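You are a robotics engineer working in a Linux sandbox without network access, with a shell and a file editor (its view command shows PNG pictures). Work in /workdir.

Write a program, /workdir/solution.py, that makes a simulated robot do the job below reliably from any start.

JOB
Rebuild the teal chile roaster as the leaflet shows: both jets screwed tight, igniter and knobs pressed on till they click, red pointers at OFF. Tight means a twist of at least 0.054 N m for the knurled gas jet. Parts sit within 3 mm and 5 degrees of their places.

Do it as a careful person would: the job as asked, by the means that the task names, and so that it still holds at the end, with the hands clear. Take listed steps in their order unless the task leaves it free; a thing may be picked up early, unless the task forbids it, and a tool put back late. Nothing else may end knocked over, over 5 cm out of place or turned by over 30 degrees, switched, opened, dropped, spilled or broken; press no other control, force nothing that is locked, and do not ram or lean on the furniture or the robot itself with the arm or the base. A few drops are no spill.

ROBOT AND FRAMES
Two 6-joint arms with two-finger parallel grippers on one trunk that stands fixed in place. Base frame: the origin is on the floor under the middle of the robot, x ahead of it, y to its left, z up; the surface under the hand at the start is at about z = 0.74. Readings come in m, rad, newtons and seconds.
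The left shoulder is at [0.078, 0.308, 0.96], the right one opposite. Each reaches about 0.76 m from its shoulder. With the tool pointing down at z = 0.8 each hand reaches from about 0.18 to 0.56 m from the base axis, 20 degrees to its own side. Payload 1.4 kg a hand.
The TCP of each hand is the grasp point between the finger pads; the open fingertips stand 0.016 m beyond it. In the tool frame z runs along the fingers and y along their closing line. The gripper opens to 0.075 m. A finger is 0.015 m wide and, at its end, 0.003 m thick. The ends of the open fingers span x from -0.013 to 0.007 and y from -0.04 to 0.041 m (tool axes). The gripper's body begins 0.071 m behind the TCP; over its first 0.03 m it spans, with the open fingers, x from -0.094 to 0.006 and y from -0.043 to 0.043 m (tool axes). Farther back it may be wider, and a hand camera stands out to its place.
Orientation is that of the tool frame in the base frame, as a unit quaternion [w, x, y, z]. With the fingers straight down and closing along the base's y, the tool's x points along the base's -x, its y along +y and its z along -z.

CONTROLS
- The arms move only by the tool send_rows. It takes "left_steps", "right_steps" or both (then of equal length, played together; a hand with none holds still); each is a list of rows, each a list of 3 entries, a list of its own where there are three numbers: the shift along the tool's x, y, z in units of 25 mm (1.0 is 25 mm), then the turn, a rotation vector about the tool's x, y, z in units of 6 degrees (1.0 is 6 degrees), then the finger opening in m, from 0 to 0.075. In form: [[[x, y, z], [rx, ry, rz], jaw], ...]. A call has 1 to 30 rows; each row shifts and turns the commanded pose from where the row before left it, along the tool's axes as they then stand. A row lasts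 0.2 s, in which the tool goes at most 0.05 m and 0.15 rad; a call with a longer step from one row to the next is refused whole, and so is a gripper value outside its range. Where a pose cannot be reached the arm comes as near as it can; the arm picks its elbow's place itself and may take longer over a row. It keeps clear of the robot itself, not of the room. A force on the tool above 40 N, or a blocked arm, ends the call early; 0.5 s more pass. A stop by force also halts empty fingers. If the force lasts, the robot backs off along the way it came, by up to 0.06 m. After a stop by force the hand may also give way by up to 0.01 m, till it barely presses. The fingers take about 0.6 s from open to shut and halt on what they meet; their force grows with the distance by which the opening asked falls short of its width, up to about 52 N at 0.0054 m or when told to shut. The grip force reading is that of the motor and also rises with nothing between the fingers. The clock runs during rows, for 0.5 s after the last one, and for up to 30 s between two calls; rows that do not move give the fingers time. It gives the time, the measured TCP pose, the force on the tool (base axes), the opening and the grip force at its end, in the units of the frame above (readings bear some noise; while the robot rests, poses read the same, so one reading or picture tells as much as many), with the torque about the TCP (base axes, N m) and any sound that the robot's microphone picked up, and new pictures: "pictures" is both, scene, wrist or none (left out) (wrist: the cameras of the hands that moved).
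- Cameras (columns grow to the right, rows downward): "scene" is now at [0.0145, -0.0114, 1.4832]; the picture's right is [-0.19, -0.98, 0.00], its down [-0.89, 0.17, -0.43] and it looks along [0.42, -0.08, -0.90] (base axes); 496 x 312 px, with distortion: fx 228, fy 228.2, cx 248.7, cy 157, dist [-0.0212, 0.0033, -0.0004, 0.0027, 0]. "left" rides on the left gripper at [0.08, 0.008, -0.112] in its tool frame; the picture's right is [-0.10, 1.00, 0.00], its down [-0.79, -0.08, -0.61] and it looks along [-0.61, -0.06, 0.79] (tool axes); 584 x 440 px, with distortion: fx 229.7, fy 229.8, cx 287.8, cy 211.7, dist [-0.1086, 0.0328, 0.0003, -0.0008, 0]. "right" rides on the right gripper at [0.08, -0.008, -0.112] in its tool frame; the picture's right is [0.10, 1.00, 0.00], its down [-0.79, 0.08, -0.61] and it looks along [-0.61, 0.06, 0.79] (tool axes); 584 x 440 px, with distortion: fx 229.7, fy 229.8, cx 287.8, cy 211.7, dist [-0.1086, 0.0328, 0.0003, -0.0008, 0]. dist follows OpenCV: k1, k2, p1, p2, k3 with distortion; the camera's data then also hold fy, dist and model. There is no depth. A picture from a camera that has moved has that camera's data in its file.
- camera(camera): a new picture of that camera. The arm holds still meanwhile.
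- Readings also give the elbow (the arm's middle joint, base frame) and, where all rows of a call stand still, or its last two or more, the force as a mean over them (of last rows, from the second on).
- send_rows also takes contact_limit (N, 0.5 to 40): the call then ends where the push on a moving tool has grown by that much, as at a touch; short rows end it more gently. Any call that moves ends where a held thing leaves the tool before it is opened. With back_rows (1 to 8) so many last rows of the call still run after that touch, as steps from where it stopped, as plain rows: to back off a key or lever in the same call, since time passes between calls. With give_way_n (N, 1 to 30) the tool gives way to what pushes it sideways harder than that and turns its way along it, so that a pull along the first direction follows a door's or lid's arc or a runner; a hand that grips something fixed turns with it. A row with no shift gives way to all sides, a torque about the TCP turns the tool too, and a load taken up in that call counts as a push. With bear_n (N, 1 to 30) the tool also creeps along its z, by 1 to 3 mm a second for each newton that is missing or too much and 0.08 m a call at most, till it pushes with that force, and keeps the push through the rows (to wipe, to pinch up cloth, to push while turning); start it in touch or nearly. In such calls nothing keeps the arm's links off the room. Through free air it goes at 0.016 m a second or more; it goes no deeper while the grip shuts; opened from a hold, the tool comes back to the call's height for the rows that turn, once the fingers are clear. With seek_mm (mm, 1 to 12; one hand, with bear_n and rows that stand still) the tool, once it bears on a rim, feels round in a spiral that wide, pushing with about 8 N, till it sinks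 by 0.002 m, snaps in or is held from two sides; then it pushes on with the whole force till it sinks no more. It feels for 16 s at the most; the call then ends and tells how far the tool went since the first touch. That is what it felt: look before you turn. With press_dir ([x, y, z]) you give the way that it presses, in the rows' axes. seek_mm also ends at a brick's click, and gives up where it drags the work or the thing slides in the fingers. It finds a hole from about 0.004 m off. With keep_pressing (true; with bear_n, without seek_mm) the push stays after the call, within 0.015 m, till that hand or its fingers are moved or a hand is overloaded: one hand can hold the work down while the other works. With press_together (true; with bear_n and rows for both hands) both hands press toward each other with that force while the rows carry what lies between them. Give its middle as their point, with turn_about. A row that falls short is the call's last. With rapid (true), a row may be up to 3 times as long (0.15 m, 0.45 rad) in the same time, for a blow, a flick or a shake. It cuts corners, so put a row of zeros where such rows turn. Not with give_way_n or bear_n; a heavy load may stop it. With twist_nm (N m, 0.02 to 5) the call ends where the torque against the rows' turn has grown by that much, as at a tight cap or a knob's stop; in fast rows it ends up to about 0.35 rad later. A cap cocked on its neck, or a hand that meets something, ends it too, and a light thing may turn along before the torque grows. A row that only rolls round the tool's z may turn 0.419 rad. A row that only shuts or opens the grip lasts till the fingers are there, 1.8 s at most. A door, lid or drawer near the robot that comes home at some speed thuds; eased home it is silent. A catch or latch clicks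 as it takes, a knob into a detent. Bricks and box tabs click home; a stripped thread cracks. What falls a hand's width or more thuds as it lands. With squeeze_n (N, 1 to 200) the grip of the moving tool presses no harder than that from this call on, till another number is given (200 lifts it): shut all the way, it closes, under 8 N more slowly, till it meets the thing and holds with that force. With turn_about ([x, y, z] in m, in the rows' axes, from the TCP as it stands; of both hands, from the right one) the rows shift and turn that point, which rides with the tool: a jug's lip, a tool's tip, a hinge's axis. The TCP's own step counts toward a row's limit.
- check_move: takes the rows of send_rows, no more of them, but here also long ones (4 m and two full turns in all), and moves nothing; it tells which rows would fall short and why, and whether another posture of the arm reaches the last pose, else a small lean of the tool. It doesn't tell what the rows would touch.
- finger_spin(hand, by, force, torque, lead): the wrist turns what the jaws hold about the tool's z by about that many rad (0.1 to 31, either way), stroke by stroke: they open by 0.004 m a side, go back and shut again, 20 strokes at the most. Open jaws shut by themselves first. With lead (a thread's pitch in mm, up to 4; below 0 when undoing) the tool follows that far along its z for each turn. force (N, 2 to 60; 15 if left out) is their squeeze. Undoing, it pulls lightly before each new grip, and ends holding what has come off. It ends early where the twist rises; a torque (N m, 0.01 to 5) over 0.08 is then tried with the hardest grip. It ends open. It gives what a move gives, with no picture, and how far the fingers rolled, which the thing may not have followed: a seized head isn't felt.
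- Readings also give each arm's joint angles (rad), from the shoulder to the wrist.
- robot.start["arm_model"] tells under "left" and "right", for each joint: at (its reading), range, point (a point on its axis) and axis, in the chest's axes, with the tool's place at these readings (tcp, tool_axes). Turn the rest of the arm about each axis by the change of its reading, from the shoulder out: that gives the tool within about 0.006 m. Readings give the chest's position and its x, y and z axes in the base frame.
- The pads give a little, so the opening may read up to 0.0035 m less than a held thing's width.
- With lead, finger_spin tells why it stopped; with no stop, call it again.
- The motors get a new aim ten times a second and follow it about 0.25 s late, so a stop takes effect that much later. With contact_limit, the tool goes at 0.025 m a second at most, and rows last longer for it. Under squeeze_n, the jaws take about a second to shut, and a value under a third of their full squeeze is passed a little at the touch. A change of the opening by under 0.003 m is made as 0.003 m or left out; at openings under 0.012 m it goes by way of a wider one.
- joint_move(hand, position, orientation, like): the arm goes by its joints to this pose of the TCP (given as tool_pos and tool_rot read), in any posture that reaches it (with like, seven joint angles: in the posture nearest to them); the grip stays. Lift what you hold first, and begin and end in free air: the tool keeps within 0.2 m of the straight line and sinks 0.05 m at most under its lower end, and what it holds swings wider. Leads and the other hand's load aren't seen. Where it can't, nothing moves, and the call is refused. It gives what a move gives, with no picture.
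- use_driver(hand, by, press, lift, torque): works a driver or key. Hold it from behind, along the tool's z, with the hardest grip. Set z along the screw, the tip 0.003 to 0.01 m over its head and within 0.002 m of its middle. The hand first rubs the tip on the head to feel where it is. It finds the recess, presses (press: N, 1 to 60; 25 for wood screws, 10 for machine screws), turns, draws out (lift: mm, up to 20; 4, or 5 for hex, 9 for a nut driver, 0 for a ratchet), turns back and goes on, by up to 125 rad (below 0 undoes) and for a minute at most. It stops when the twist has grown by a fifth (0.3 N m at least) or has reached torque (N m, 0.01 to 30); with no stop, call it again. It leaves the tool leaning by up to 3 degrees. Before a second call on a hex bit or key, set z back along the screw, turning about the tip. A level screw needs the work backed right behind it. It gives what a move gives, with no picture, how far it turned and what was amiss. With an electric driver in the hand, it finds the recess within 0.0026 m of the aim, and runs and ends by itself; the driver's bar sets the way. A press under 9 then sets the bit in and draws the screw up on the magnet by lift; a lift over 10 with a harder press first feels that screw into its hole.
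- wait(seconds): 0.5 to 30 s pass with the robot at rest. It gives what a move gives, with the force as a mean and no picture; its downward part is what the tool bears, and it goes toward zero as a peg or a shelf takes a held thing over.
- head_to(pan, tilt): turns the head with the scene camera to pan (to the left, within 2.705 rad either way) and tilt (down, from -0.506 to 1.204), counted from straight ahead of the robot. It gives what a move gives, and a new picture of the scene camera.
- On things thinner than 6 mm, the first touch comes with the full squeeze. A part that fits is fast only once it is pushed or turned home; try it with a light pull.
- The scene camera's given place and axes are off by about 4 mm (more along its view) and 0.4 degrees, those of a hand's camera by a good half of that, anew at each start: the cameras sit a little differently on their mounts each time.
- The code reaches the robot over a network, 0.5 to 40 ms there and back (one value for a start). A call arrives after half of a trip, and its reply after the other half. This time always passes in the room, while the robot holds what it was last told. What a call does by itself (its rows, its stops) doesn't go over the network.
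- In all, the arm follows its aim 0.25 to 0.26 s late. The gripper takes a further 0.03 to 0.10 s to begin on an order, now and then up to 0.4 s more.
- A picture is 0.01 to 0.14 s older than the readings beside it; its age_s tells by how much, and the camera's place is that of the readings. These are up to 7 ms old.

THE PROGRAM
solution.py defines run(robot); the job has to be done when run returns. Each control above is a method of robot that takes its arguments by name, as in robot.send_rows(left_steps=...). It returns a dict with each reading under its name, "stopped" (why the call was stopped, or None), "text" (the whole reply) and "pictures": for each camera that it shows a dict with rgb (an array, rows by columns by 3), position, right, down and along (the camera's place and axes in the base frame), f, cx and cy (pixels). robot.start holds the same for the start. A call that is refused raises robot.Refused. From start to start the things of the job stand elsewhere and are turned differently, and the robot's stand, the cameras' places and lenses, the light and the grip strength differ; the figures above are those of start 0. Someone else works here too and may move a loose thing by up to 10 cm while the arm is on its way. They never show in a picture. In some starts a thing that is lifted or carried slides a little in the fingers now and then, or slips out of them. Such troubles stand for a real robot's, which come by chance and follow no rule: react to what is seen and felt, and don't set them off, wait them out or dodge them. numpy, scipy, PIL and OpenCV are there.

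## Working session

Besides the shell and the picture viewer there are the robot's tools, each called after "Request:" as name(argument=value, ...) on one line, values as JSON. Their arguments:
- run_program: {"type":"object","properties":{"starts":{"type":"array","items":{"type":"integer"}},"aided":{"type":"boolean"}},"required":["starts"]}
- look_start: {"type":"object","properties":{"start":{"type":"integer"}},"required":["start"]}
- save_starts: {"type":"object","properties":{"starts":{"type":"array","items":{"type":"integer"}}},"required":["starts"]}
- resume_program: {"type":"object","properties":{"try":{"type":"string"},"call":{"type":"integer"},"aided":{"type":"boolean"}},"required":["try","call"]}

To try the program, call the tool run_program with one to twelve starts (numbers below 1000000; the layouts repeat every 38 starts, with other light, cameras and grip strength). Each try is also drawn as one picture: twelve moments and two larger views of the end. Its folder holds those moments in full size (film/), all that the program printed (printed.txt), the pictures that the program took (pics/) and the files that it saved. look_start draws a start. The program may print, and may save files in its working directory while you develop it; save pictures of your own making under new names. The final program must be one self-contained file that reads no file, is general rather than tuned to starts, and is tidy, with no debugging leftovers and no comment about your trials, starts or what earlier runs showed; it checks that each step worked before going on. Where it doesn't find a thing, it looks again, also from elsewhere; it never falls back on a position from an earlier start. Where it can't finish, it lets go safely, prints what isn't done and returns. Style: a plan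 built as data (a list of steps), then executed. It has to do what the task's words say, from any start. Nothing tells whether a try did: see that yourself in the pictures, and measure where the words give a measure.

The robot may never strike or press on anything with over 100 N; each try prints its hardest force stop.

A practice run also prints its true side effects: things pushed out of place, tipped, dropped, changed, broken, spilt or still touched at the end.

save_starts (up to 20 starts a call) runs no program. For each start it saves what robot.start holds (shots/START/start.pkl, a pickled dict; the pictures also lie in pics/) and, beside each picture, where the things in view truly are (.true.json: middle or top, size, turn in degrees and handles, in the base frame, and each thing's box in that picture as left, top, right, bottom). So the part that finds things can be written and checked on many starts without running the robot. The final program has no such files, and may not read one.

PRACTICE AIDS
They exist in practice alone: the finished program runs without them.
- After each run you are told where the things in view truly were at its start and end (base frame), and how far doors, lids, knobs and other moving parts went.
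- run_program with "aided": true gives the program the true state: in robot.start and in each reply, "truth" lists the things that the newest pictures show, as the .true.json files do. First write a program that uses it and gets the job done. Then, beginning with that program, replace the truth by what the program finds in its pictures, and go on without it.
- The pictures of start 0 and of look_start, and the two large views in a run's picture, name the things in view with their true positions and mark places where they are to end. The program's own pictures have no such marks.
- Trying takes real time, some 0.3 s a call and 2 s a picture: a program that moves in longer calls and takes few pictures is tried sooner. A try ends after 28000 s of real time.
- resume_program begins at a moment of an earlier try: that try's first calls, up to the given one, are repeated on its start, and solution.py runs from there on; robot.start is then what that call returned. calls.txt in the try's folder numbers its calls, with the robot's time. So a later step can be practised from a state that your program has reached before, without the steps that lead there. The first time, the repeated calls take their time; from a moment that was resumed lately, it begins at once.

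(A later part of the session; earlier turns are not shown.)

```bash
cd /workdir; cat src/40_vision.py src/50_roaster.py src/51_hand.py src/52_models.py src/54_parts.py
```

```text
# ------------------------------------------------------------------ vision

# Colours of solids. Where two meet, the edge is told by the first of them.
RED, BRASS, WHITE, BLACK, METAL, TEAL, WOOD, FINGER, NOTHING = range(9)
TABLE_GREEN = np.array([106, 128, 110], np.float32)


def ramp(x, low, high):
    return np.clip((x - low) / (high - low), 0, 1)


def camera_pose(picture):
    T = frame(1000 * np.array(picture["position"]))
    axes = np.transpose([picture["right"], picture["down"], picture["along"]])
    T[:3, :3] = Rotation.from_matrix(axes).as_matrix()
    return T


class Shot:
    """A picture, its camera's pose, and the known bodies that may hide things in it."""

    def __init__(self, picture, pose, bodies=()):
        self.rgb, self.pose, self.bodies = picture["rgb"], pose, list(bodies)
        self.focal = np.array([picture["f"], picture.get("fy", picture["f"])])
        self.centre = np.array([picture["cx"], picture["cy"]])
        self.dist = np.array(picture.get("dist", np.zeros(5)), float)
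        self.bands, self.likeness = colour_maps(self.rgb)
        self.landmarks = []    # those that were made out in it

    @property
    def eye(self):
        return self.pose[:3, 3]

    def project(self, points):
        Y = (np.asarray(points, float) - self.eye) @ self.pose[:3, :3]
        depth = np.maximum(Y[..., 2], 0.3 * norm(Y))
        x, y = Y[..., 0] / depth, Y[..., 1] / depth
        r2 = x * x + y * y
        k1, k2, p1, p2, k3 = self.dist
        gain = 1 + r2 * (k1 + r2 * (k2 + r2 * k3))
        u = x * gain + 2 * p1 * x * y + p2 * (r2 + 2 * x * x)
        v = y * gain + 2 * p2 * x * y + p1 * (r2 + 2 * y * y)
        return np.stack([u, v], -1) * self.focal + self.centre

    def rays(self, pixels):
        flat = ((np.asarray(pixels, float) - self.centre) / self.focal).reshape(-1, 1, 2)
        flat = cv2.undistortPoints(flat, np.eye(3), self.dist)[:, 0]
        rays = np.c_[flat, np.ones(len(flat))] @ self.pose[:3, :3].T
        return rays / norm(rays)[:, None]

    def inside(self, pixels, border=3):
        size = np.array(self.rgb.shape[1::-1])
        return ((pixels >= border) & (pixels < size - border)).all(-1)

    def sample(self, image, pixels):
        """Values of an image at a two-dimensional array of pixel positions."""
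        return np.concatenate([cv2.remap(image, np.float32(pixels[k:k + 30000]), None, cv2.INTER_LINEAR,
                                         borderMode=cv2.BORDER_REPLICATE)
                               for k in range(0, len(pixels), 30000)])

    def others(self, shape):
        return [body for body in self.bodies if body[0] is not shape]

    def sees(self, points, shape, pose=None, slack=1.0):
        """Which points on a shape lie in the picture, unhidden. Given its pose, it hides some itself."""
        bodies = self.others(shape) + ([] if pose is None else [(shape, pose)])
        rays = points - self.eye
        depth, _ = cast(bodies, self.eye, rays / norm(rays)[:, None])
        return self.inside(self.project(points)) & (depth > norm(rays) - slack)

    @cached_property
    def unhidden(self):
        """An image that is 1 where the hand is out of the way."""
        pixels = np.mgrid[2:self.rgb.shape[1]:4, 2:self.rgb.shape[0]:4].T
        _, colour = cast(self.bodies[:1], self.eye, self.rays(pixels))
        free = cv2.erode(np.float32(colour != FINGER).reshape(pixels.shape[:2]), np.ones((3, 3)))
        return cv2.resize(free, self.rgb.shape[1::-1])

    def blank(self, bodies):
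        """Take the colours of known bodies out, so that nothing else is found in them."""
        for shape, pose in bodies:
            for solid in shape:
                rim = cv2.convexHull(np.int32(self.project(carry(pose, solid.points(10))).round()))
                cv2.fillConvexPoly(self.likeness[solid.colour], rim, 0)
                cv2.polylines(self.likeness[solid.colour], [rim], True, 0, 4)

    def likeness_at(self, colour, points):
        """How like a colour a two-dimensional array of points looks, and which are in view."""
        pixels = self.project(points)
        seen = self.sample(self.unhidden, pixels) * self.inside(pixels)
        return self.sample(self.likeness[colour], pixels) * seen, seen


def colour_maps(rgb):
    """For each colour, a band in which it stands out and each pixel's likeness to it."""
    rgb = cv2.GaussianBlur(rgb.astype(np.float32), (0, 0), 0.7)
    r, g, b = cv2.split(rgb)
    table = rgb[(g > 1.1 * r) & (g < 1.5 * r) & (g > 1.02 * b)]
    r, g, b = cv2.split(rgb * TABLE_GREEN / np.median([*table[::20], *[TABLE_GREEN] * 50], 0))
    level = (r + g + b) / 3 + 12
    red, yellow = (r - g) / level, (r + 0.5 * g - 1.5 * b) / (1.5 * level)
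    teal, light, pale = (g + b - 2 * r) / (2 * level), np.log(level / 127), np.log((b + 12) / 122)
    tint = np.hypot(2 * red, yellow)
    bands = {RED: red / 2, BRASS: yellow, WHITE: pale, BLACK: -light, METAL: -tint,
             TEAL: teal, WOOD: red}
    grey = ramp(red, -0.125, -0.07) * ramp(tint, 0.42, 0.28)
    likeness = {RED: ramp(red, 0.3, 0.6), BRASS: ramp(yellow, 0.52, 0.68),
                WHITE: grey * ramp(tint, 0.33, 0.22) * ramp(light, -0.5, -0.1),
                BLACK: grey * ramp(light, -0.3, -0.6),
                METAL: grey * ramp(light, -0.9, -0.5), TEAL: ramp(teal, 0.35, 0.55),
                WOOD: ramp(red, 0.03, 0.12)}
    return np.dstack([bands[colour] for colour in range(FINGER)]), likeness


def edge_normals(shot, edges):
    """Pixel positions of edge points, and unit vectors toward the edges' left."""
    pixels = shot.project(edges[:, :3])
    along = shot.project(edges[:, :3] + 0.1 * edges[:, 3:6]) - pixels
    along /= norm(along)[:, None] + 1e-12
    return pixels, np.c_[along[:, 1], -along[:, 0]]


def edge_profiles(shot, image, pixels, normals, reach):
    """The image across each edge point, in half pixels, smoothed along the edge."""
    steps = np.arange(-reach - 2, reach + 2.01, 0.5)
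    across = pixels[:, None] + steps[:, None] * normals[:, None]
    along = 0.8 * np.c_[-normals[:, 1], normals[:, 0]][:, None]
    return sum(shot.sample(image, across + k * along) for k in (-1, 0, 1)) / 3


def best_peaks(response, reach):
    """Offset in pixels and weight of the best peak near the middle of each row."""
    steps = 0.5 * (np.arange(response.shape[1]) - (response.shape[1] - 1) / 2)
    middle = response[:, 1:-1]
    peaks = (middle >= response[:, :-2]) & (middle > response[:, 2:])
    merit = np.where(peaks, middle * np.exp(-(steps[1:-1] / reach) ** 2), 0)
    rows, best = np.arange(len(response)), merit.argmax(1) + 1
    before, peak, after = (response[rows, best + k] for k in (-1, 0, 1))
    found = merit.max(1) > 0
    offset = steps[best] + 0.25 * (before - after) / np.minimum(before - 2 * peak + after, -1e-9)
    return np.where(found, offset, 0), np.where(found, ramp(peak, 0, 0.15) ** 2, 0)


@dataclass
class Fit:
    pose: np.ndarray
    score: float           # the share of the model's edges that were found in place
    count: int             # how many of its edge points were in view
    information: np.ndarray


def fit_edges(shot, model, guess, spread, reaches, start=None):
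    """Move a model from a guess, or from another start, until its edges lie on the picture's.

    spread is the covariance of the guess, and reaches are the distances in
    pixels over which edges are looked for, round by round. Blur may swell or
    shrink the whole outline a little, which is fitted along with the pose."""
    pose, prior = guess if start is None else start, block_diag(inv(spread), model.swell ** -2)
    for reach in reaches:
        try:
            points, pixels, normals, offset, weight = model.measure(shot, pose, reach)
        except Unseen:
            return Fit(guess, 0.0, 0, 0 * spread)
        shifts = np.stack([((shot.project(points + 0.1 * e) - pixels) * normals).sum(1) / 0.1
                           for e in np.eye(3)], 1)
        J = np.c_[shifts, np.cross(points - pose[:3, 3], shifts), np.ones(len(points))]
        step, pull = np.zeros(7), prior @ np.r_[twist(pose, guess), 0]
        for k in range(6):
            scale = max(0.6, 0.6 * reach * 0.7 ** k)
            robust = weight / (1 + ((offset - J @ step) / scale) ** 2) ** 2
            information = J.T @ (J * robust[:, None])
            step = np.linalg.solve(information + prior, J.T @ (robust * offset) - pull)
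        pose = nudge(pose, step[:6])
    score = weight[abs(offset - J @ step) < 1].sum() / max(20, len(weight))
    information -= np.outer(information[6], information[6]) / (information + prior)[6, 6]
    return Fit(pose, score, len(weight), information[:6, :6])


def spread(shift, height, tilt, turn):
    """Covariance of a pose from its deviations in mm and degrees."""
    return np.diag(np.r_[shift, shift, height, np.radians([tilt, tilt, turn])] ** 2)


def grid(centre, reach, step):
    """Points at height zero, in rows along x and columns along y."""
    xs, ys = (np.arange(-r, r + 1e-6, s) for r, s in np.broadcast(np.broadcast_to(reach, 2), step))
    return np.dstack(np.meshgrid(centre[0] + xs, centre[1] + ys, 0.0, indexing="ij"))


def best_apart(places, scores, apart, count):
    """Indices of the best scores whose places lie apart from each other."""
    scores, chosen = scores.copy(), []
    while len(chosen) < count and scores.max() > -np.inf:
        chosen.append(scores.argmax())
        scores[norm(places - places[chosen[-1]]) < apart] = -np.inf
    return chosen


# ------------------------------------------------------------- the roaster
# Its frame: origin in the middle of the burner on the top face, x toward the
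# back, y to the left of someone who stands at the knobs.

STUDS = [(0.0, 22.3), (0.0, -22.3)]
SOCKET = (-75.1, 0.0)
STEMS = [(-139.8, 56.0), (-139.8, -56.0)]
SLOT_ANGLES = (45, 135, 225, 315)


class Roaster:
    name, level, swell = "roaster", 800.0, 0.001
    body = [box(TEAL, (-175, 110), (-125, 125), (-54, -1)),
            box(METAL, (-99, 104), (-118, 118), (-2, -0.7))]
    fittings = ([Tube(METAL, 45, 0, 6.6, 40.2), Tube(METAL, 9.4, 0, 8.7, pose=at(*SOCKET, 0))]
                + [Tube(BRASS, 3, 0, 9, pose=at(*p, 0)) for p in STUDS]
                + [Tube(BRASS, 3, 0, 17, pose=at(*p, 0)) for p in STEMS]
                + [box(METAL, (86, 117), (-7.5, 7.5), (0, 16.3), at(0, 0, 0, a))
                   for a in SLOT_ANGLES])
    shape = body + fittings

    def __init__(self):
        """Rows of point, tangent, band, order (1 a step, 2 a line) and sign."""
        def oblong(x0, x1, half, z, step):
            return outline(np.array([(x0, -half, z), (x1, -half, z),
                                     (x1, half, z), (x0, half, z)]), step)

        plain, dark, paint = (BLACK, 1, 0), (BLACK, 1, 1), (BLACK, 2, -1)
        marks = [(oblong(-99.2, 104.3, 118.1, -0.7, 6), (TEAL, 1, -1)),
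                 (circle((0, 0, 6.6), 45.1, 6), plain), (circle((0, 0, 6.6), 40.2, 5), plain),
                 (circle((*SOCKET, 8.7), 2.8, 2), dark), (circle((*SOCKET, 8.7), 9.4, 4), plain)]
        marks += [(carry_edges(at(0, 0, 0, a), oblong(89.6, 113.7, 3.75, 16.3, 3)), dark)
                  for a in SLOT_ANGLES]
        strokes = [(-2.1, 37.6, 7.1, 37.6), (-2.1, 31, 7.1, 31), (-2.1, 26, 7.1, 26),
                   (2.5, 35.8, 2.5, 32.8), (-0.6, -25.5, 5.2, -25.5), (-0.6, -26.5, -0.6, -30.5),
                   (27.9, 0.6, 34.3, 0.6), (34.3, -0.4, 34.3, -3.9),
                   (27.9, -6.4, 34.3, -6.4), (34.3, -7.4, 34.3, -10.9)]
        lettering = np.vstack([segment((a, b, 0), (c, d, 0), 2.5) for a, b, c, d in strokes]
                              + [circle((2.3, -35, 0), 2.9, 3), circle((31.1, 7.1, 0), 3.2, 3)])
        for stem in STEMS:
            marks += [(circle((*stem, 0.3), 6.9, 3), (BRASS, 1, 1)),
                      (carry_edges(at(*stem, 0), lettering), paint)]
        self.edges = np.vstack([np.c_[rows, np.tile(kind, (len(rows), 1))] for rows, kind in marks])

    def measure(self, shot, pose, reach):
        edges = carry_edges(pose, self.edges)
        edges = edges[shot.sees(edges[:, :3], self.shape, pose, slack=3)]
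        if len(edges) < 10:
            raise Unseen("the roaster is out of view")
        pixels, normals = edge_normals(shot, edges)
        band, order, sign = edges[:, 6].astype(int), edges[:, 7:8], edges[:, 8:9]
        profile = edge_profiles(shot, shot.bands, pixels, normals, reach)
        profile = profile[np.arange(len(edges)), :, band]
        response = np.where(order == 1, profile[:, 5:-1] - profile[:, 1:-5],
                            profile[:, 3:-3] - (profile[:, 6:] + profile[:, :-6]) / 2)
        response = np.where(sign == 0, abs(response), response * sign)
        return edges[:, :3], pixels, normals, *best_peaks(response, reach)

    def candidates(self, shot, guess, reach, step, turns, count):
        """The poses around a guess at which the teal in the picture fits best."""
        offsets, poses, scores = grid((0, 0), reach, step).reshape(-1, 3), [], []
        for turn in turns:
            pose = guess @ at(0, 0, 0, turn)
            points = carry(pose, grid((-32, 0), (216, 180), 12).reshape(-1, 3))
            points = points[shot.sees(points, self.shape, pose, slack=40)]
            if len(points) == 0:
                raise Unseen("the roaster is out of view")
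            rays = (points - shot.eye) / norm(points - shot.eye)[:, None]
            depth, colour = cast([(self.body, pose)], shot.eye, rays)
            points[colour != NOTHING] = (shot.eye + rays * depth[:, None])[colour != NOTHING]
            teal, _ = shot.likeness_at(TEAL, points + offsets[:, None])
            scores.append(teal @ np.where(colour == TEAL, 1.0, -0.7) / max(1, (colour == TEAL).sum()))
            poses += [frame(offset) @ pose for offset in offsets]
        scores, poses = np.concatenate(scores), np.array(poses)
        return poses[best_apart(poses[:, :3, 3], scores, 2 * step, count)]


ROASTER = Roaster()


# ------------------------------------------------------------- the gripper

FINGER_FACES = ([(6.5, 16), (-3, 15.5), (-12, 7), (-18, 0), (-34, -20), (6.5, -20)],    # x, z
                [(6.5, -20), (-34, -20), (-60, -40), (-100, -57), (-100, -66), (7, -66)])
HAND_BODY = [box(FINGER, (-100, 7), (-45, 45), (-101, -66)),
             box(FINGER, (-76, -12), (-32, 32), (-200, -101))]
CAMERA_BODY = [box(FINGER, (62, 93), (-26, 26), (-138, -100))]
HAND_CORNERS = np.array([(x, sign * y, z) for sign in (1, -1) for x, y, z in (
    (5, 22, 16), (-12, 25, 7), (-34, 31, -20), (6, 31, -20), (-60, 36, -40), (-100, 45, -57),
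    (7, 45, -66), (-100, 45, -101), (93, 26, -100), (93, 26, -138))])
PADS = at(1.5, 0, 12.5)    # where the fingertips hold small things


def finger_part(face, opening):
    corners = np.array([(x, opening / 2 + y, z) for x, z in face
                        for y in (0, np.interp(-z, (-16, 20, 66), (2.5, 11, 24)))])
    return [Hull(FINGER, corners * (1, sign, 1)) for sign in (1, -1)]


@cache
def hand_shape(opening):
    """The gripper in the tool frame, without its camera."""
    return [solid for face in FINGER_FACES for solid in finger_part(face, opening)] + HAND_BODY


@cache
def hand_points(opening):
    """Points on the two fingertips, and on the rest of the hand."""
    shape = hand_shape(opening)
    return points_on(shape[:2], 5), np.vstack([points_on(shape[2:4], 8), points_on(shape[4:] + CAMERA_BODY, 16)])


def drawn_back(T, height):
    """A hand's pose, or each of many, raised in the plane of its finger pads."""
    way = (0, 0, 1) - T[..., 2:3, 1] * T[..., :3, 1]
    out = T.copy()
    out[..., :3, 3] += height * way / np.maximum(way[..., 2:], 0.3)
    return out


def pivoted(held, angle):
    """The pose of a part in the tool frame, after it has turned between the pads."""
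    return PADS @ frame(w=(0, np.radians(angle), 0)) @ inv(PADS) @ held


def pinch(point, yaw, lean=0.0):
    """The hand pose whose fingertips straddle an upright line and just reach down to a point."""
    rise = 3.5 * np.cos(np.radians(lean)) + 5 * abs(np.sin(np.radians(lean)))
    return hand_pose(np.add(point, (0, 0, rise)), yaw, lean) @ inv(PADS)


class Fingers:
    """The outline of both fingers as their own camera sees it."""

    RIM = np.array([(-34, 0, -25), (-25.1, 0, -12), (-17.8, 0, 0), (-11.6, 0, 7), (-7.2, 0, 12),
                    (-2.9, 0, 15), (4.2, 0.9, 16), (6.2, 2.2, 16), (5, 3.7, 14), (5, 4.8, 8),
                    (5, 6.2, 0), (5, 8.6, -12), (5, 12.2, -20), (5, 16.3, -30), (5, 20.6, -40)])

    swell = 0.001

    def __init__(self, opening):
        rims = [(self.RIM + (0, opening / 2, 0)) * (1, sign, 1) for sign in (1, -1)]
        self.edges = np.vstack([segment(a, b, 2.5) for rim in rims for a, b in zip(rim, rim[1:])])

    def measure(self, shot, pose, reach):
        edges = carry_edges(pose, self.edges)
        pixels, normals = edge_normals(shot, edges)
        profile = edge_profiles(shot, np.exp(-shot.bands[..., BLACK] / 2), pixels, normals, reach)
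        response = 2 * abs(profile[:, 5:-1] - profile[:, 1:-5]) / profile.mean(1, keepdims=True)
        return edges[:, :3], pixels, normals, *best_peaks(response, reach)


# ------------------------------------------------- finding things in pictures

def halo(solid, attitude=np.eye(4)):
    """Points around a solid, where its colour should have ended."""
    points = carry(attitude, solid.points(5))
    low, size = points.min(0), np.ptp(points, axis=0)
    rim = outline(shadow(points) * (1, 1, 0), size.max() / 6)
    margin = 3 + 0.3 * size[2] + 0.05 * size[:2].min()
    return rim[:, :3] + margin * np.cross(rim[:, 3:], (0, 0, 1)) + (0, 0, low[2] + size[2] / 2)


class Model:
    """A shape to look for. Its first solid is the one that tells most."""

    swell = 0.5    # pixels

    def __init__(self, name, shape):
        self.name, self.shape = name, shape
        self.cores = {}
        for colour in dict.fromkeys(solid.colour for solid in shape):
            points = np.vstack([solid.core() for solid in shape if solid.colour == colour])
            self.cores[colour] = np.random.default_rng(0).permutation(points)[:60]

    def measure(self, shot, pose, reach):
        """Points on the outline, and how far and how clearly the picture shows it beside them."""
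        eye, own, others = carry(inv(pose), shot.eye), [(self.shape, pose)], shot.others(self.shape)
        step = 2.5 * norm(eye) / shot.focal[0]
        edges = carry_edges(pose, np.vstack([solid.edges(eye, step) for solid in self.shape]))
        edges = edges[shot.sees(edges[:, :3], self.shape, pose, slack=0.2)]
        if len(edges) < 6:
            raise Unseen(f"the {self.name} is out of view")
        pixels, normals = edge_normals(shot, edges)
        left, right = (cast(own, shot.eye, shot.rays(pixels + k * normals))[1] for k in (1, -1))
        outward, inside = normals * np.where(left < right, -1, 1)[:, None], np.minimum(left, right)
        behind = cast(own + others, shot.eye, shot.rays(pixels + 2 * outward))[1]
        keep = (left != right) & ~((inside == BLACK) & np.isin(behind, (BLACK, FINGER)))
        if keep.sum() < 6:
            raise Unseen(f"the {self.name} is hidden")
        edges, pixels, outward, inside, behind = (a[keep] for a in (edges, pixels, outward, inside, behind))
        profile = edge_profiles(shot, shot.bands, pixels, outward, reach)
        rise = profile[:, 5:-1] - profile[:, 1:-5]
        response = np.where(behind < inside, 1, -1)[:, None] * rise[np.arange(len(edges)), :,
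                                                                     np.minimum(inside, behind)]
        return edges[:, :3], pixels, outward, *best_peaks(response + 0.3 * abs(rise[..., BLACK]), reach)

    def likeness(self, shot, attitude, places=np.zeros((1, 3))):
        """How well the colours in a picture suit this attitude at each of many places."""
        def share(colour, points):
            like, seen = shot.likeness_at(colour, places[:, None] + points)
            return like.sum(1) / np.maximum(seen.sum(1), 0.6 * len(points))

        first, *others = (share(colour, carry(attitude, points))
                          for colour, points in self.cores.items())
        return first + 0.3 * sum(others) - share(self.shape[0].colour, halo(self.shape[0], attitude))

    def guesses(self, shot, attitudes, places, count):
        """The likeliest poses among these attitudes at these places."""
        colour, poses, scores = self.shape[0].colour, [], []
        for attitude in attitudes:
            probes = places[:, None] + carry(attitude, self.cores[colour][:8])
            likely = places[shot.likeness_at(colour, probes)[0].mean(1) > 0.25]
            if len(likely):
                scores.append(self.likeness(shot, attitude, likely))
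                poses.append(attitude + np.pad(likely[..., None], ((0, 0), (0, 1), (3, 0))))
        if not poses:
            return []
        scores, poses = np.concatenate(scores), np.concatenate(poses)
        apart = 4 + 0.15 * np.ptp(self.cores[colour], axis=0).max()
        return [poses[k] for k in best_apart(poses[:, :3, 3], scores, apart, count) if scores[k] > 0.4]


class Landmark(Model):
    """A wooden thing that lies on the table and helps to calibrate the arms."""

    level = TABLE

    def candidates(self, shot, guess, reach, step, turns, count):
        places = grid(guess[:2, 3], reach, step).reshape(-1, 3) + (0, 0, TABLE)
        return self.guesses(shot, [at(0, 0, 0, yaw_of(guess) + a) for a in turns], places, count)


BOARD = Landmark("board", [box(WOOD, (-150, 150), (-137.5, 137.5), (0, 6))])
STAND = Landmark("stand", [box(WOOD, (-42.5, 42.5), (-135, 135), (0, 22))])
# Other people's things lie to the left of the board: low ones first, then tall ones.
KEEP_OUT = [box(WOOD, (-190, 250), (141, 400), (0, 45)), box(WOOD, (-190, 250), (177, 400), (0, 195))]


# --------------------------------------------------------------- the parts
# A part's frame has its origin under its middle, as it sits on the roaster.

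ROUND = 15    # a round part is taken to look the same after every turn of so many degrees
ALONG_X = frame(w=(0, np.pi / 2, 0))
LEANS = range(-20, 56, 5)
CLEAR = {BLACK: 0.3, RED: 0.1, WOOD: 0.22}    # the contrast at which a mark is taken to be seen


@dataclass(eq=False)
class Grip:
    poses: np.ndarray    # of the hand, in the part's frame
    width: float
    opening: int
    squeeze: int = 200
    risk: float = 0.0    # what it costs on top, if the hold is poor

    def fits(self, width):
        return abs(width - self.width) < 3.5


def pinches(point, yaws=(0,), leans=LEANS):
    return np.array([pinch(point, yaw, lean) for yaw in yaws for lean in leans])


def table_pinches(rest, places, yaws, leans, gap=1.7):
    """Grasps on a part that lies so, with the fingertips just off the table."""
    return inv(rest) @ np.vstack([pinches((x, y, gap), yaws, leans) for x, y in places])


def plate(corners):
    """A black piece that stands in the x-z plane."""
    return Hull(BLACK, [(x, y, z) for x, z in corners for y in (-3.65, 3.65)])


def lying(radius, middle):
    return at(-middle, 0, radius) @ ALONG_X


def headings(rest, period, step):
    """The distinct attitudes of a part that rests so and, upright, has this symmetry."""
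    return [at(0, 0, 0, yaw) @ rest for yaw in range(0, period if abs(rest[2, 2]) > 0.9 else 360, step)]


@dataclass(eq=False)
class Kind(Model):
    name: str
    shape: list
    grips: list
    lift: float                 # so far above its seat, it is clear of it
    count: int = 1
    weight: float = 0.0         # N
    symmetry: int = ROUND
    marks: int = 0              # so many of its last solids tell how it is turned
    play: float = 2.0           # so far off its seat, it still goes in
    rim: float = 5.0            # so far above its seat it rests if it does not
    aside: float = 0.0          # so far beside its seat, it stands out against what is behind it
    enough: float = 1.2         # how much outline and colour together prove it to be there
    rests: tuple = (np.eye(4),)    # the ways in which it lies on flat ground
    homes: tuple = ()           # its places in the stand
    spare_turns: tuple = ()     # turns at which a seat can hold it between two grasps

    def __post_init__(self):
        super().__init__(self.name, self.shape)
        self.turns = np.array([at(0, 0, 0, yaw) for yaw in range(0, 360, self.symmetry)])
        self.surface = points_on(self.shape, 6)
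        self.radius = int(norm(self.surface[:, :2]).max())
        self.lean = 2.5 + 150 / norm(self.surface).max()    # so aslant it may seem on its seat

    def best_turn(self, shot, pose):
        """The pose turned about the part's own axis to where its marks stand out, and whether they do."""
        poses = pose @ np.array([at(0, 0, 0, yaw) for yaw in np.arange(-0.5, 0.5, 1 / 180) * self.symmetry])
        contrast = np.zeros(len(poses))
        for mark in self.shape[len(self.shape) - self.marks:]:
            inside, around = (shot.sample(shot.bands, shot.project(carry(poses, points)))[..., mark.colour]
                              for points in (mark.core(), halo(mark)))
            contrast += np.maximum(0, inside.mean(1) - np.percentile(around, 80, axis=1)) / CLEAR[mark.colour]
        return (poses[contrast.argmax()], True) if contrast.max() > 1 else (pose, not self.marks)

    def rest_like(self, pose):
        """The way of lying that this pose comes close to, if any."""
        return next((rest for rest in self.rests if rest[2, :3] @ pose[2, :3] > 0.87), None)

    def in_view(self, shot, pose, pixels=0):
        """Whether a picture shows most of the part, and at least so large."""
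        points = carry(pose, self.surface)
        return (norm(pose[:3, 3] - shot.eye) < 420 and np.ptp(shot.project(points), axis=0).max() > pixels
                and shot.sees(points, self.shape).mean() > 0.62)


@dataclass(eq=False)
class Part:
    kind: Kind
    pose: np.ndarray


UPRIGHT, ROLLED, FALLEN = np.eye(4), lying(7.3, 6), lying(6, 19)
FLAT = [at(0, 38 * sign, 3.65) @ frame(w=(sign * np.pi / 2, 0, 0)) for sign in (1, -1)]
JET = Kind(
    "gas jet", [Tube(BRASS, 7.6, -0.5, 11.5), Tube(BRASS, 3.1, 11.5, 15.8)],
    [Grip(pinches((0, 0, 3.5)), 13.7, 25, 25),
     Grip(table_pinches(ROLLED, [(0, 0)], (0, 180), range(-30, 56, 5), 3.5), 13.7, 25, 25, risk=20)],
    lift=9, count=2, play=1.5, rests=[UPRIGHT, ROLLED], homes=[at(x, 110, 22) for x in (-23, 23)])
IGNITER = Kind(
    "igniter", [Tube(WHITE, 6.3, 10, 29), Tube(WHITE, 2.9, 29, 31.5), Tube(BRASS, 2.7, 0, 10)],
    [Grip(table_pinches(FALLEN, [(-3, y) for y in (-2, 0, 2)], (75, 90, 105, 255, 270, 285), (0, 20, 40)),
          31.5, 42, 25),
     Grip(table_pinches(FALLEN, [(x, 0) for x in (-5, 0, 6)], (0, 180), range(-30, 56, 5)), 10.6, 19, 40),
     Grip(pinches((0, 0, 14), leans=range(-45, 56, 5)), 10.6, 26, 40)],
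    lift=12, play=1.5, rim=7, aside=24, rests=[UPRIGHT, FALLEN], homes=[at(0, 60, 13)])
BURNER = Kind(
    "burner body", [Tube(METAL, 56.6, 18, 24), Tube(METAL, 49.9, 0, 18), Tube(METAL, 35, 24, 28, 31),
                    Tube(METAL, 14.5, 24, 37), Tube(METAL, 9.5, 37, 43),
                    *(Tube(BLACK, 3.1, 24, 24.3, pose=at(0, y, 0)) for y in (22, -22))],
    [Grip(pinches((0, 0, 26), range(0, 180, 10)), 28.6, 44),
     Grip(pinches((0, 0, 38.5), range(0, 180, 10), range(60, 80, 4)), 18.5, 36)], lift=20, weight=2.3, symmetry=180, marks=2)
LARGE_RING = Kind(
    "large flame ring", [Tube(BRASS, 56.6, -0.5, 13.5, 37.2)],
    [Grip(pinches((0, 46.6, 5.5), (0, 180)), 19.2, 34)], lift=10, weight=4.0)
LARGE_COVER = Kind(
    "large flame cover", [Tube(BLACK, 60, 7.6, 9.8, 30), Tube(BLACK, 35, 0, 7.6, 32)],
    [Grip(pinches((0, 45, 3), (0, 180)), 30.2, 44)], lift=10, weight=2.5)
SMALL_RING = Kind(
    "small flame ring", [Tube(BRASS, 19.1, 0.4, 15.1, 12.3)],
    [Grip(pinches((0, 0, 4)), 35.8, 46)], lift=12, weight=0.8, rim=6)
SMALL_COVER = Kind(
    "small flame cover", [Tube(BLACK, 22, 8, 12.6), Tube(BLACK, 9.5, 0, 8)],
    [Grip(pinches((0, 0, 3)), 42.6, 56)], lift=11, weight=0.8, rim=6, aside=85)
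SUPPORT = Kind(
    "pan support", [plate([(-11.5, 0), (11.5, 0), (11.5, 69.5), (-11.5, 69.5)]),
                    plate([(11.5, 48), (20.5, 58), (20.5, 69.5), (11.5, 69.5)]),
                    plate([(20.5, 58), (50, 64), (50, 69.5), (20.5, 69.5)]),
                    plate([(-11.5, 69.5), (-4, 69.5), (-4, 77), (-11.5, 77)])],
    [Grip(pinches((0, 0, 24), leans=range(-30, 46, 5)), 7.6, 24),
     Grip(np.vstack([table_pinches(rest, [(0, 0)], (90, 270), range(-30, 56, 5)) for rest in FLAT]),
          23, 36, risk=20)],
    lift=20, count=4, weight=0.6, symmetry=360, play=1.8, rim=16, rests=FLAT,
    homes=[at(0, y, 6) for y in (11, -29, -69, -109)], spare_turns=(0, 180))
KNOB = Kind(
    "gas knob", [Tube(WHITE, 19.8, 0, 13.5), box(WHITE, (-17.7, 17.7), (-5.5, 5.5), (13.5, 27.5)),
                 box(RED, (2.5, 15.5), (-1.5, 1.5), (27.5, 27.8))],
    [Grip(pinches((0, 0, 4), range(0, 360, 15)), 38.6, 54), Grip(pinches((0, 0, 16), (0, 180)), 10.9, 28)],
    lift=18, count=2, weight=0.3, symmetry=360, marks=1, rim=14)
SCREEN = Kind(
    "roasting screen", [Tube(METAL, 100, 0, 7, 93), Tube(WOOD, 9.3, 112, 171, pose=at(0, 0, 26) @ ALONG_X)],
    [Grip(np.array([hand_pose((123, 0, 26), yaw, lean, side) @ at(0, 0, -abs(side) / 11) for yaw in (0, 180)
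                    for lean in range(-10, 31, 10) for side in range(-45, 46, 9)]), 19.0, 35)],
    lift=9, weight=2.3, symmetry=360, marks=1, enough=1.42, spare_turns=(90, 180, 270))
KINDS = (SCREEN, LARGE_COVER, LARGE_RING, BURNER, SUPPORT, SMALL_COVER, KNOB, SMALL_RING, IGNITER, JET)
```

```bash
cd /workdir; cat src/60_calibration.py src/70_arm.py
```

```text
# ------------------------------------------------------------- calibration

LANDMARKS = (ROASTER, BOARD, STAND)


class Calibration:
    """A Kalman filter over the errors of both arms' readings and the landmarks' places.

    An arm's errors are joint offsets, a shift of its base, a shift and a turn of
    its tool, and a local rest that fades as the arm moves on."""

    LOCAL = np.r_[0.9, 0.9, 0.9, np.radians([0.4, 0.4, 0.2])]
    ARM = np.r_[np.radians([0.5, 0.5, 0.7, 3.5, 2.2, 2.8]), 4, 4, 5, 2, 2, 4, [0.007] * 3, LOCAL]
    STATES = dict(zip(("left", "right", *LANDMARKS), np.split(np.arange(51), (21, 42, 45, 48))))

    def __init__(self):
        self.state, self.covariance, self.last_q = np.zeros(51), np.zeros((51, 51)), {}
        for side in SHOULDER:
            # In the usual working posture, the base's shift makes up for the offsets.
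            factors = np.eye(21)
            factors[6:9, :6] = -forward(side, np.array([0, -0.9, 1.2, 1.27, 0, 0]))[1][:3]
            factors *= self.ARM
            self.covariance[np.ix_(*[self.STATES[side]] * 2)] = factors @ factors.T

    def place(self, landmark):
        x, y, yaw = self.state[self.STATES[landmark]]
        return at(x, y, landmark.level, np.degrees(yaw))

    def put(self, landmark, pose, shift, turn):
        """Start again from this pose of a landmark, good to so many mm and degrees."""
        states = self.STATES[landmark]
        self.state[states] = *pose[:2, 3], np.radians(yaw_of(pose))
        self.covariance[states, :] = self.covariance[:, states] = 0
        self.doubt(landmark, shift, turn)

    def doubt(self, landmark, shift, turn):
        states = self.STATES[landmark]
        self.covariance[states, states] += np.array([shift, shift, np.radians(turn)]) ** 2

    def errors(self, side):
        offsets, shift, tool, local = np.split(self.state[self.STATES[side]], (6, 9, 15))
        return offsets, frame(tool[:3], tool[3:]), local + np.r_[shift, 0, 0, 0]

    def pose(self, side, q):
        """Where the hand truly is at these readings of the joints."""
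        offsets, tool, rest = self.errors(side)
        return nudge(forward(side, q + offsets)[0] @ tool, rest)

    def angles(self, side, poses, least_bend):
        offsets, tool, rest = self.errors(side)
        return inverse(side, nudge(poses, -rest) @ inv(tool), least_bend) - offsets

    def moved_to(self, side, q):
        """Let the local error fade. A nearly straight arm's readings count for little."""
        keep = np.exp(-norm(q - self.last_q.get(side, q + 9)) / 0.5)
        local = self.STATES[side][-6:]
        self.state[local] *= keep
        self.covariance[local, :] *= keep
        self.covariance[:, local] *= keep
        size = self.LOCAL * (1 + np.array([8, 8, 8, 2, 2, 2]) * ramp(q[2], 0.85, 0.25) ** 2)
        self.covariance[local, local] += (1 - keep ** 2) * size ** 2
        self.last_q[side] = q

    def sensitivity(self, side, q, point, landmark=None):
        """How the twist by which a thing at this point seems off depends on the state."""
        T, J = forward(side, q + self.errors(side)[0])
        lever = np.eye(6)
        lever[:3, 3:] = np.cross(np.eye(3), point - T[:3, 3]).T
        H = np.zeros((6, 51))
        H[:, self.STATES[side]] = -lever @ np.hstack(
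            [J, np.eye(6, 3), np.kron(np.eye(2), T[:3, :3]), np.eye(6)])
        if landmark:
            H[[0, 1, 5], self.STATES[landmark]] = 1
        return H

    def spread(self, H):
        return H @ self.covariance @ H.T + spread(0.3, 0.3, 0.1, 0.1)

    def update(self, H, seen, information):
        """Take in the twist by which a landmark seemed off its expected pose."""
        noise = inv(information + 1e-3 * inv(self.spread(H))) + spread(0.1, 0.1, 0.03, 0.03)
        gain = self.covariance @ H.T @ inv(H @ self.covariance @ H.T + noise)
        self.state += gain @ seen
        self.covariance -= gain @ H @ self.covariance
        self.covariance = (self.covariance + self.covariance.T) / 2


# ------------------------------------------------------------------ an arm

TRAVEL_HEIGHT = 845.0    # nothing of the hand or its load goes lower between two places
EASY_BEND = 0.85         # an elbow that is bent less reads badly and may stall
TRUNK = (170, 860)       # the hand is kept ahead of this x or above this z
DITHER = np.outer([1, -0.85, 0.7, -0.55, 0.4, -0.25, 0.1, 0], [12, 16, -16, 16, 16, 16]) / 1000


class Arm:
    """Moves one arm between true poses, through its joint angles."""

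    def __init__(self, robot, side, calibration):
        self.robot, self.side, self.calibration = robot, side, calibration
        self.take(robot.start)
        self.mount = inv(forward(side, self.q)[0]) @ camera_pose(robot.start["pictures"][side])
        self.lens_shift = np.zeros(3)
        self.command = self.q     # the joint angles last asked for
        self.bias = np.zeros(6)   # by how much they lead the readings at rest
        self.jaw = 75.0           # the opening asked for
        self.load = None          # the part in the hand
        self.hold = None          # the grip that holds it
        self.held = np.eye(4)     # its pose in the tool frame
        self.weight = 0.0         # how much of it the arm bears
        self.adrift = False       # whether rows fell short, which leaves the command unknown
        self.clicks = 0
        self.failures = []        # poses of the hand that did not work

    def take(self, reply):
        read = frame(1000 * np.array(reply[self.side + "_tool_pos"]))
        w, x, y, z = reply[self.side + "_tool_rot"]
        read[:3, :3] = Rotation.from_quat([x, y, z, w]).as_matrix()
        self.reply, self.q = reply, inverse(self.side, read)
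        self.width = 1000 * reply[self.side + "_width"]

    @property
    def pose(self):
        return self.calibration.pose(self.side, self.q)

    def heading(self, point):
        return np.degrees(np.arctan2(*(point - SHOULDER[self.side])[1::-1]))

    def angles(self, poses, least_bend=LOW[2]):
        return self.calibration.angles(self.side, poses, least_bend)

    def strain(self, poses):
        """A cost for each pose that grows near the arm's limits and is infinite beyond them."""
        q = self.angles(poses, 0.0)
        margin = np.minimum(q - LOW, HIGH - q).min(-1)
        bend = np.minimum(q[..., 2], inverse(self.side, poses)[..., 2])
        room = (carry(poses, HAND_CORNERS)[..., ::2] - TRUNK).max(-1).min(-1)
        cost = (100 * np.maximum(0, 1.05 - bend) ** 2 + 300 * np.maximum(0, 0.22 - margin) ** 2
                + 0.1 * np.maximum(0, 25 - room) ** 2 + 20 * np.maximum(0, -2.0 - q[..., 1]))
        return np.where((margin > 0.03) & (bend > LOW[2]) & (room > 5), cost, np.inf)

    def aim(self, pose, force=(0, 0, 0), least_bend=LOW[2]):
        """The joint angles to ask for, for the hand to carry its load at a pose and push so."""
        q = np.clip(self.angles(pose, least_bend), LOW, HIGH)
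        lift = np.array([0, 0, self.weight])
        wrench = np.r_[lift + force, np.cross(pose[:3, :3] @ self.held[:3, 3], lift)]
        return q + self.bias + forward(self.side, q)[1].T @ wrench / STIFFNESS

    def play(self, path, **options):
        """Send one row for each set of joint angles."""
        path = np.clip(path, LOW - 0.03, HIGH + 0.01)
        for piece in np.split(path, range(30, len(path), 30)):
            poses = np.array([forward(self.side, q)[0] for q in (self.command, *piece)])
            steps = inv(poses[:-1]) @ poses[1:]
            turns = Rotation.from_matrix(steps[:, :3, :3]).as_rotvec(degrees=True)
            rows = [[shift.tolist(), turn.tolist(), self.jaw / 1000]
                    for shift, turn in zip(steps[:, :3, 3] / 25, turns / 6)]
            self.take(self.robot.send_rows(**{self.side + "_steps": rows}, **options))
            self.command = self.q if self.reply["stopped"] else piece[-1]
            self.clicks += any(sound in self.reply["text"] for sound in ("snap", "click"))
            self.adrift |= "out of reach" in self.reply["text"]
            if why := self.reply["stopped"]:
                raise (Blocked if "blocked" in why else Trouble)(f"the {self.side} arm stopped: {why}")
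        if self.adrift:
            self.anchor()

    def anchor(self):
        """Command the pose where the hand is."""
        position, orientation, like = (self.reply[f"{self.side}_{name}"]
                                       for name in ("tool_pos", "tool_rot", "joint angles"))
        self.command = self.q
        with suppress(self.robot.Refused):
            self.take(self.robot.joint_move(hand=self.side, position=position, orientation=orientation, like=like))
            self.adrift = False

    def paced(self, path, pace):
        """Rows through these joint angles at up to so many mm a row, easing in and out."""
        path = np.array([self.command, *path])
        poses = [forward(self.side, q)[0] for q in path]
        steps = np.array([twist(b, a) for a, b in zip(poses, poses[1:])])
        costs = np.max([norm(steps[:, :3]), 320 * norm(steps[:, 3:]),
                        250 * abs(np.diff(path, axis=0)).max(1)], 0) / pace
        marks = np.r_[0, np.cumsum(costs + 1e-6)]
        count = int(np.ceil(marks[-1])) + 2
        speeds = np.minimum(1, np.minimum(np.arange(count), np.arange(count)[::-1]) * 0.4 + 0.3)
        times = np.cumsum(speeds) / speeds.sum() * marks[-1]
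        return np.transpose([np.interp(times, marks, joint) for joint in path.T])

    def follow(self, path, pace=40.0):
        self.play(self.paced(path, pace))

    def straight(self, start, end):
        """Joint angles along a line. Where it rises, the elbow is not stretched further."""
        lower = min(start, end, key=lambda pose: pose[2, 3])
        upright = norm(twist(end, start)[:2]) < 3
        least_bend = min(EASY_BEND, self.angles(lower)[2] - 0.15) if upright else 0
        step = twist(end, start)
        count = int(max(norm(step[:3]) / 15, norm(step[3:]) / 0.06)) + 1
        return [self.aim(nudge(start, step * k / count), least_bend=max(LOW[2], least_bend))
                for k in range(1, count + 1)]

    def line(self, pose, pace=25.0):
        self.follow(self.straight(self.pose, pose), pace)

    def outline(self):
        """Points on the hand and its load, in the tool frame. The load may turn between the pads."""
        load = [carry(pivoted(self.held, angle), self.load.kind.surface) for angle in (-25, 0, 25) if self.load]
        return np.vstack([*hand_points(round(self.width)), *load])

    def airspace(self):
        """A shape over the wrist and forearm, which the other hand has to keep out of."""
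        elbow = 1000 * np.array(self.reply[self.side + "_elbow"])
        corners = np.vstack([carry(self.pose, HAND_BODY[1].corners), circle(elbow, 40, 30)[:, :3]])
        return [Hull(FINGER, np.vstack([corners, corners + (0, 0, 500)]))]

    def travel(self, pose, relief):
        """Go straight up, across above everything on the way, and straight down to the pose."""
        points, floor = self.outline(), TRAVEL_HEIGHT

        def aloft(T):
            return raised(T, max(0, floor - carry(T, points)[:, 2].min()))

        def eased(T):
            return self.calibration.pose(self.side, self.angles(aloft(T), EASY_BEND))

        for floor in np.arange(floor, 1000, 12):
            q0, q1 = self.angles(eased(self.pose)), self.angles(eased(pose))
            across = np.array([eased(self.calibration.pose(self.side, q))
                               for q in np.linspace(q0, q1, int(abs(q1 - q0).max() / 0.05) + 2)])
            if relief.clearance(across, points, 22).min() > 20:
                break
        self.follow(self.straight(self.pose, aloft(self.pose)) + [self.aim(T) for T in across]
                    + self.straight(aloft(pose), pose))

    def shake(self, q, size=1.0):
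        """Ask for these joint angles, and shake the joints' friction off."""
        lead = self.paced([q], 20)[:-1] if abs(q - self.command).max() > 0.025 else []
        self.play([*lead, *q + size * DITHER])

    def settle(self, pose, within=0.6, tries=4, point=(0, 0, 0)):
        """Correct until a point of the hand is in place."""
        for k in range(tries):
            self.shake(self.aim(pose))
            lag = np.clip(self.angles(pose), LOW, HIGH) - self.q
            self.bias = np.clip(self.bias + (0.5 if k else 0.8) * lag, -0.08, 0.08)
            error = carry(pose, point) - carry(self.pose, point)
            if norm(error[:2]) < within and abs(error[2]) < 2 * within:
                break

    def relax(self):
        """Stop pushing and carrying, so that the arm does not spring when it lets go."""
        self.weight = 0.0
        self.follow([self.q + self.bias], 20)

    def grip(self, opening, **options):
        self.jaw = float(np.clip(opening, 0, 75))
        self.play([self.command], **options)

    def shoot(self, bodies):
        picture = self.robot.camera(camera=self.side)["pictures"][self.side]
        self.q = inverse(self.side, camera_pose(picture) @ inv(self.mount))
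        self.calibration.moved_to(self.side, self.q)
        shot = Shot(picture, None)
        self.locate(shot, bodies)
        return shot

    def locate(self, shot, bodies):
        """Give a shot the camera's pose and the bodies in view, as they are known by now."""
        hand = self.pose
        shot.pose = hand @ frame(self.lens_shift) @ self.mount
        shot.bodies = [(hand_shape(round(self.width)), hand), *bodies]

    def spread_at(self, point):
        """The covariance with which the camera tells the pose of a thing at this point."""
        return self.calibration.spread(self.calibration.sensitivity(self.side, self.q, point))
```

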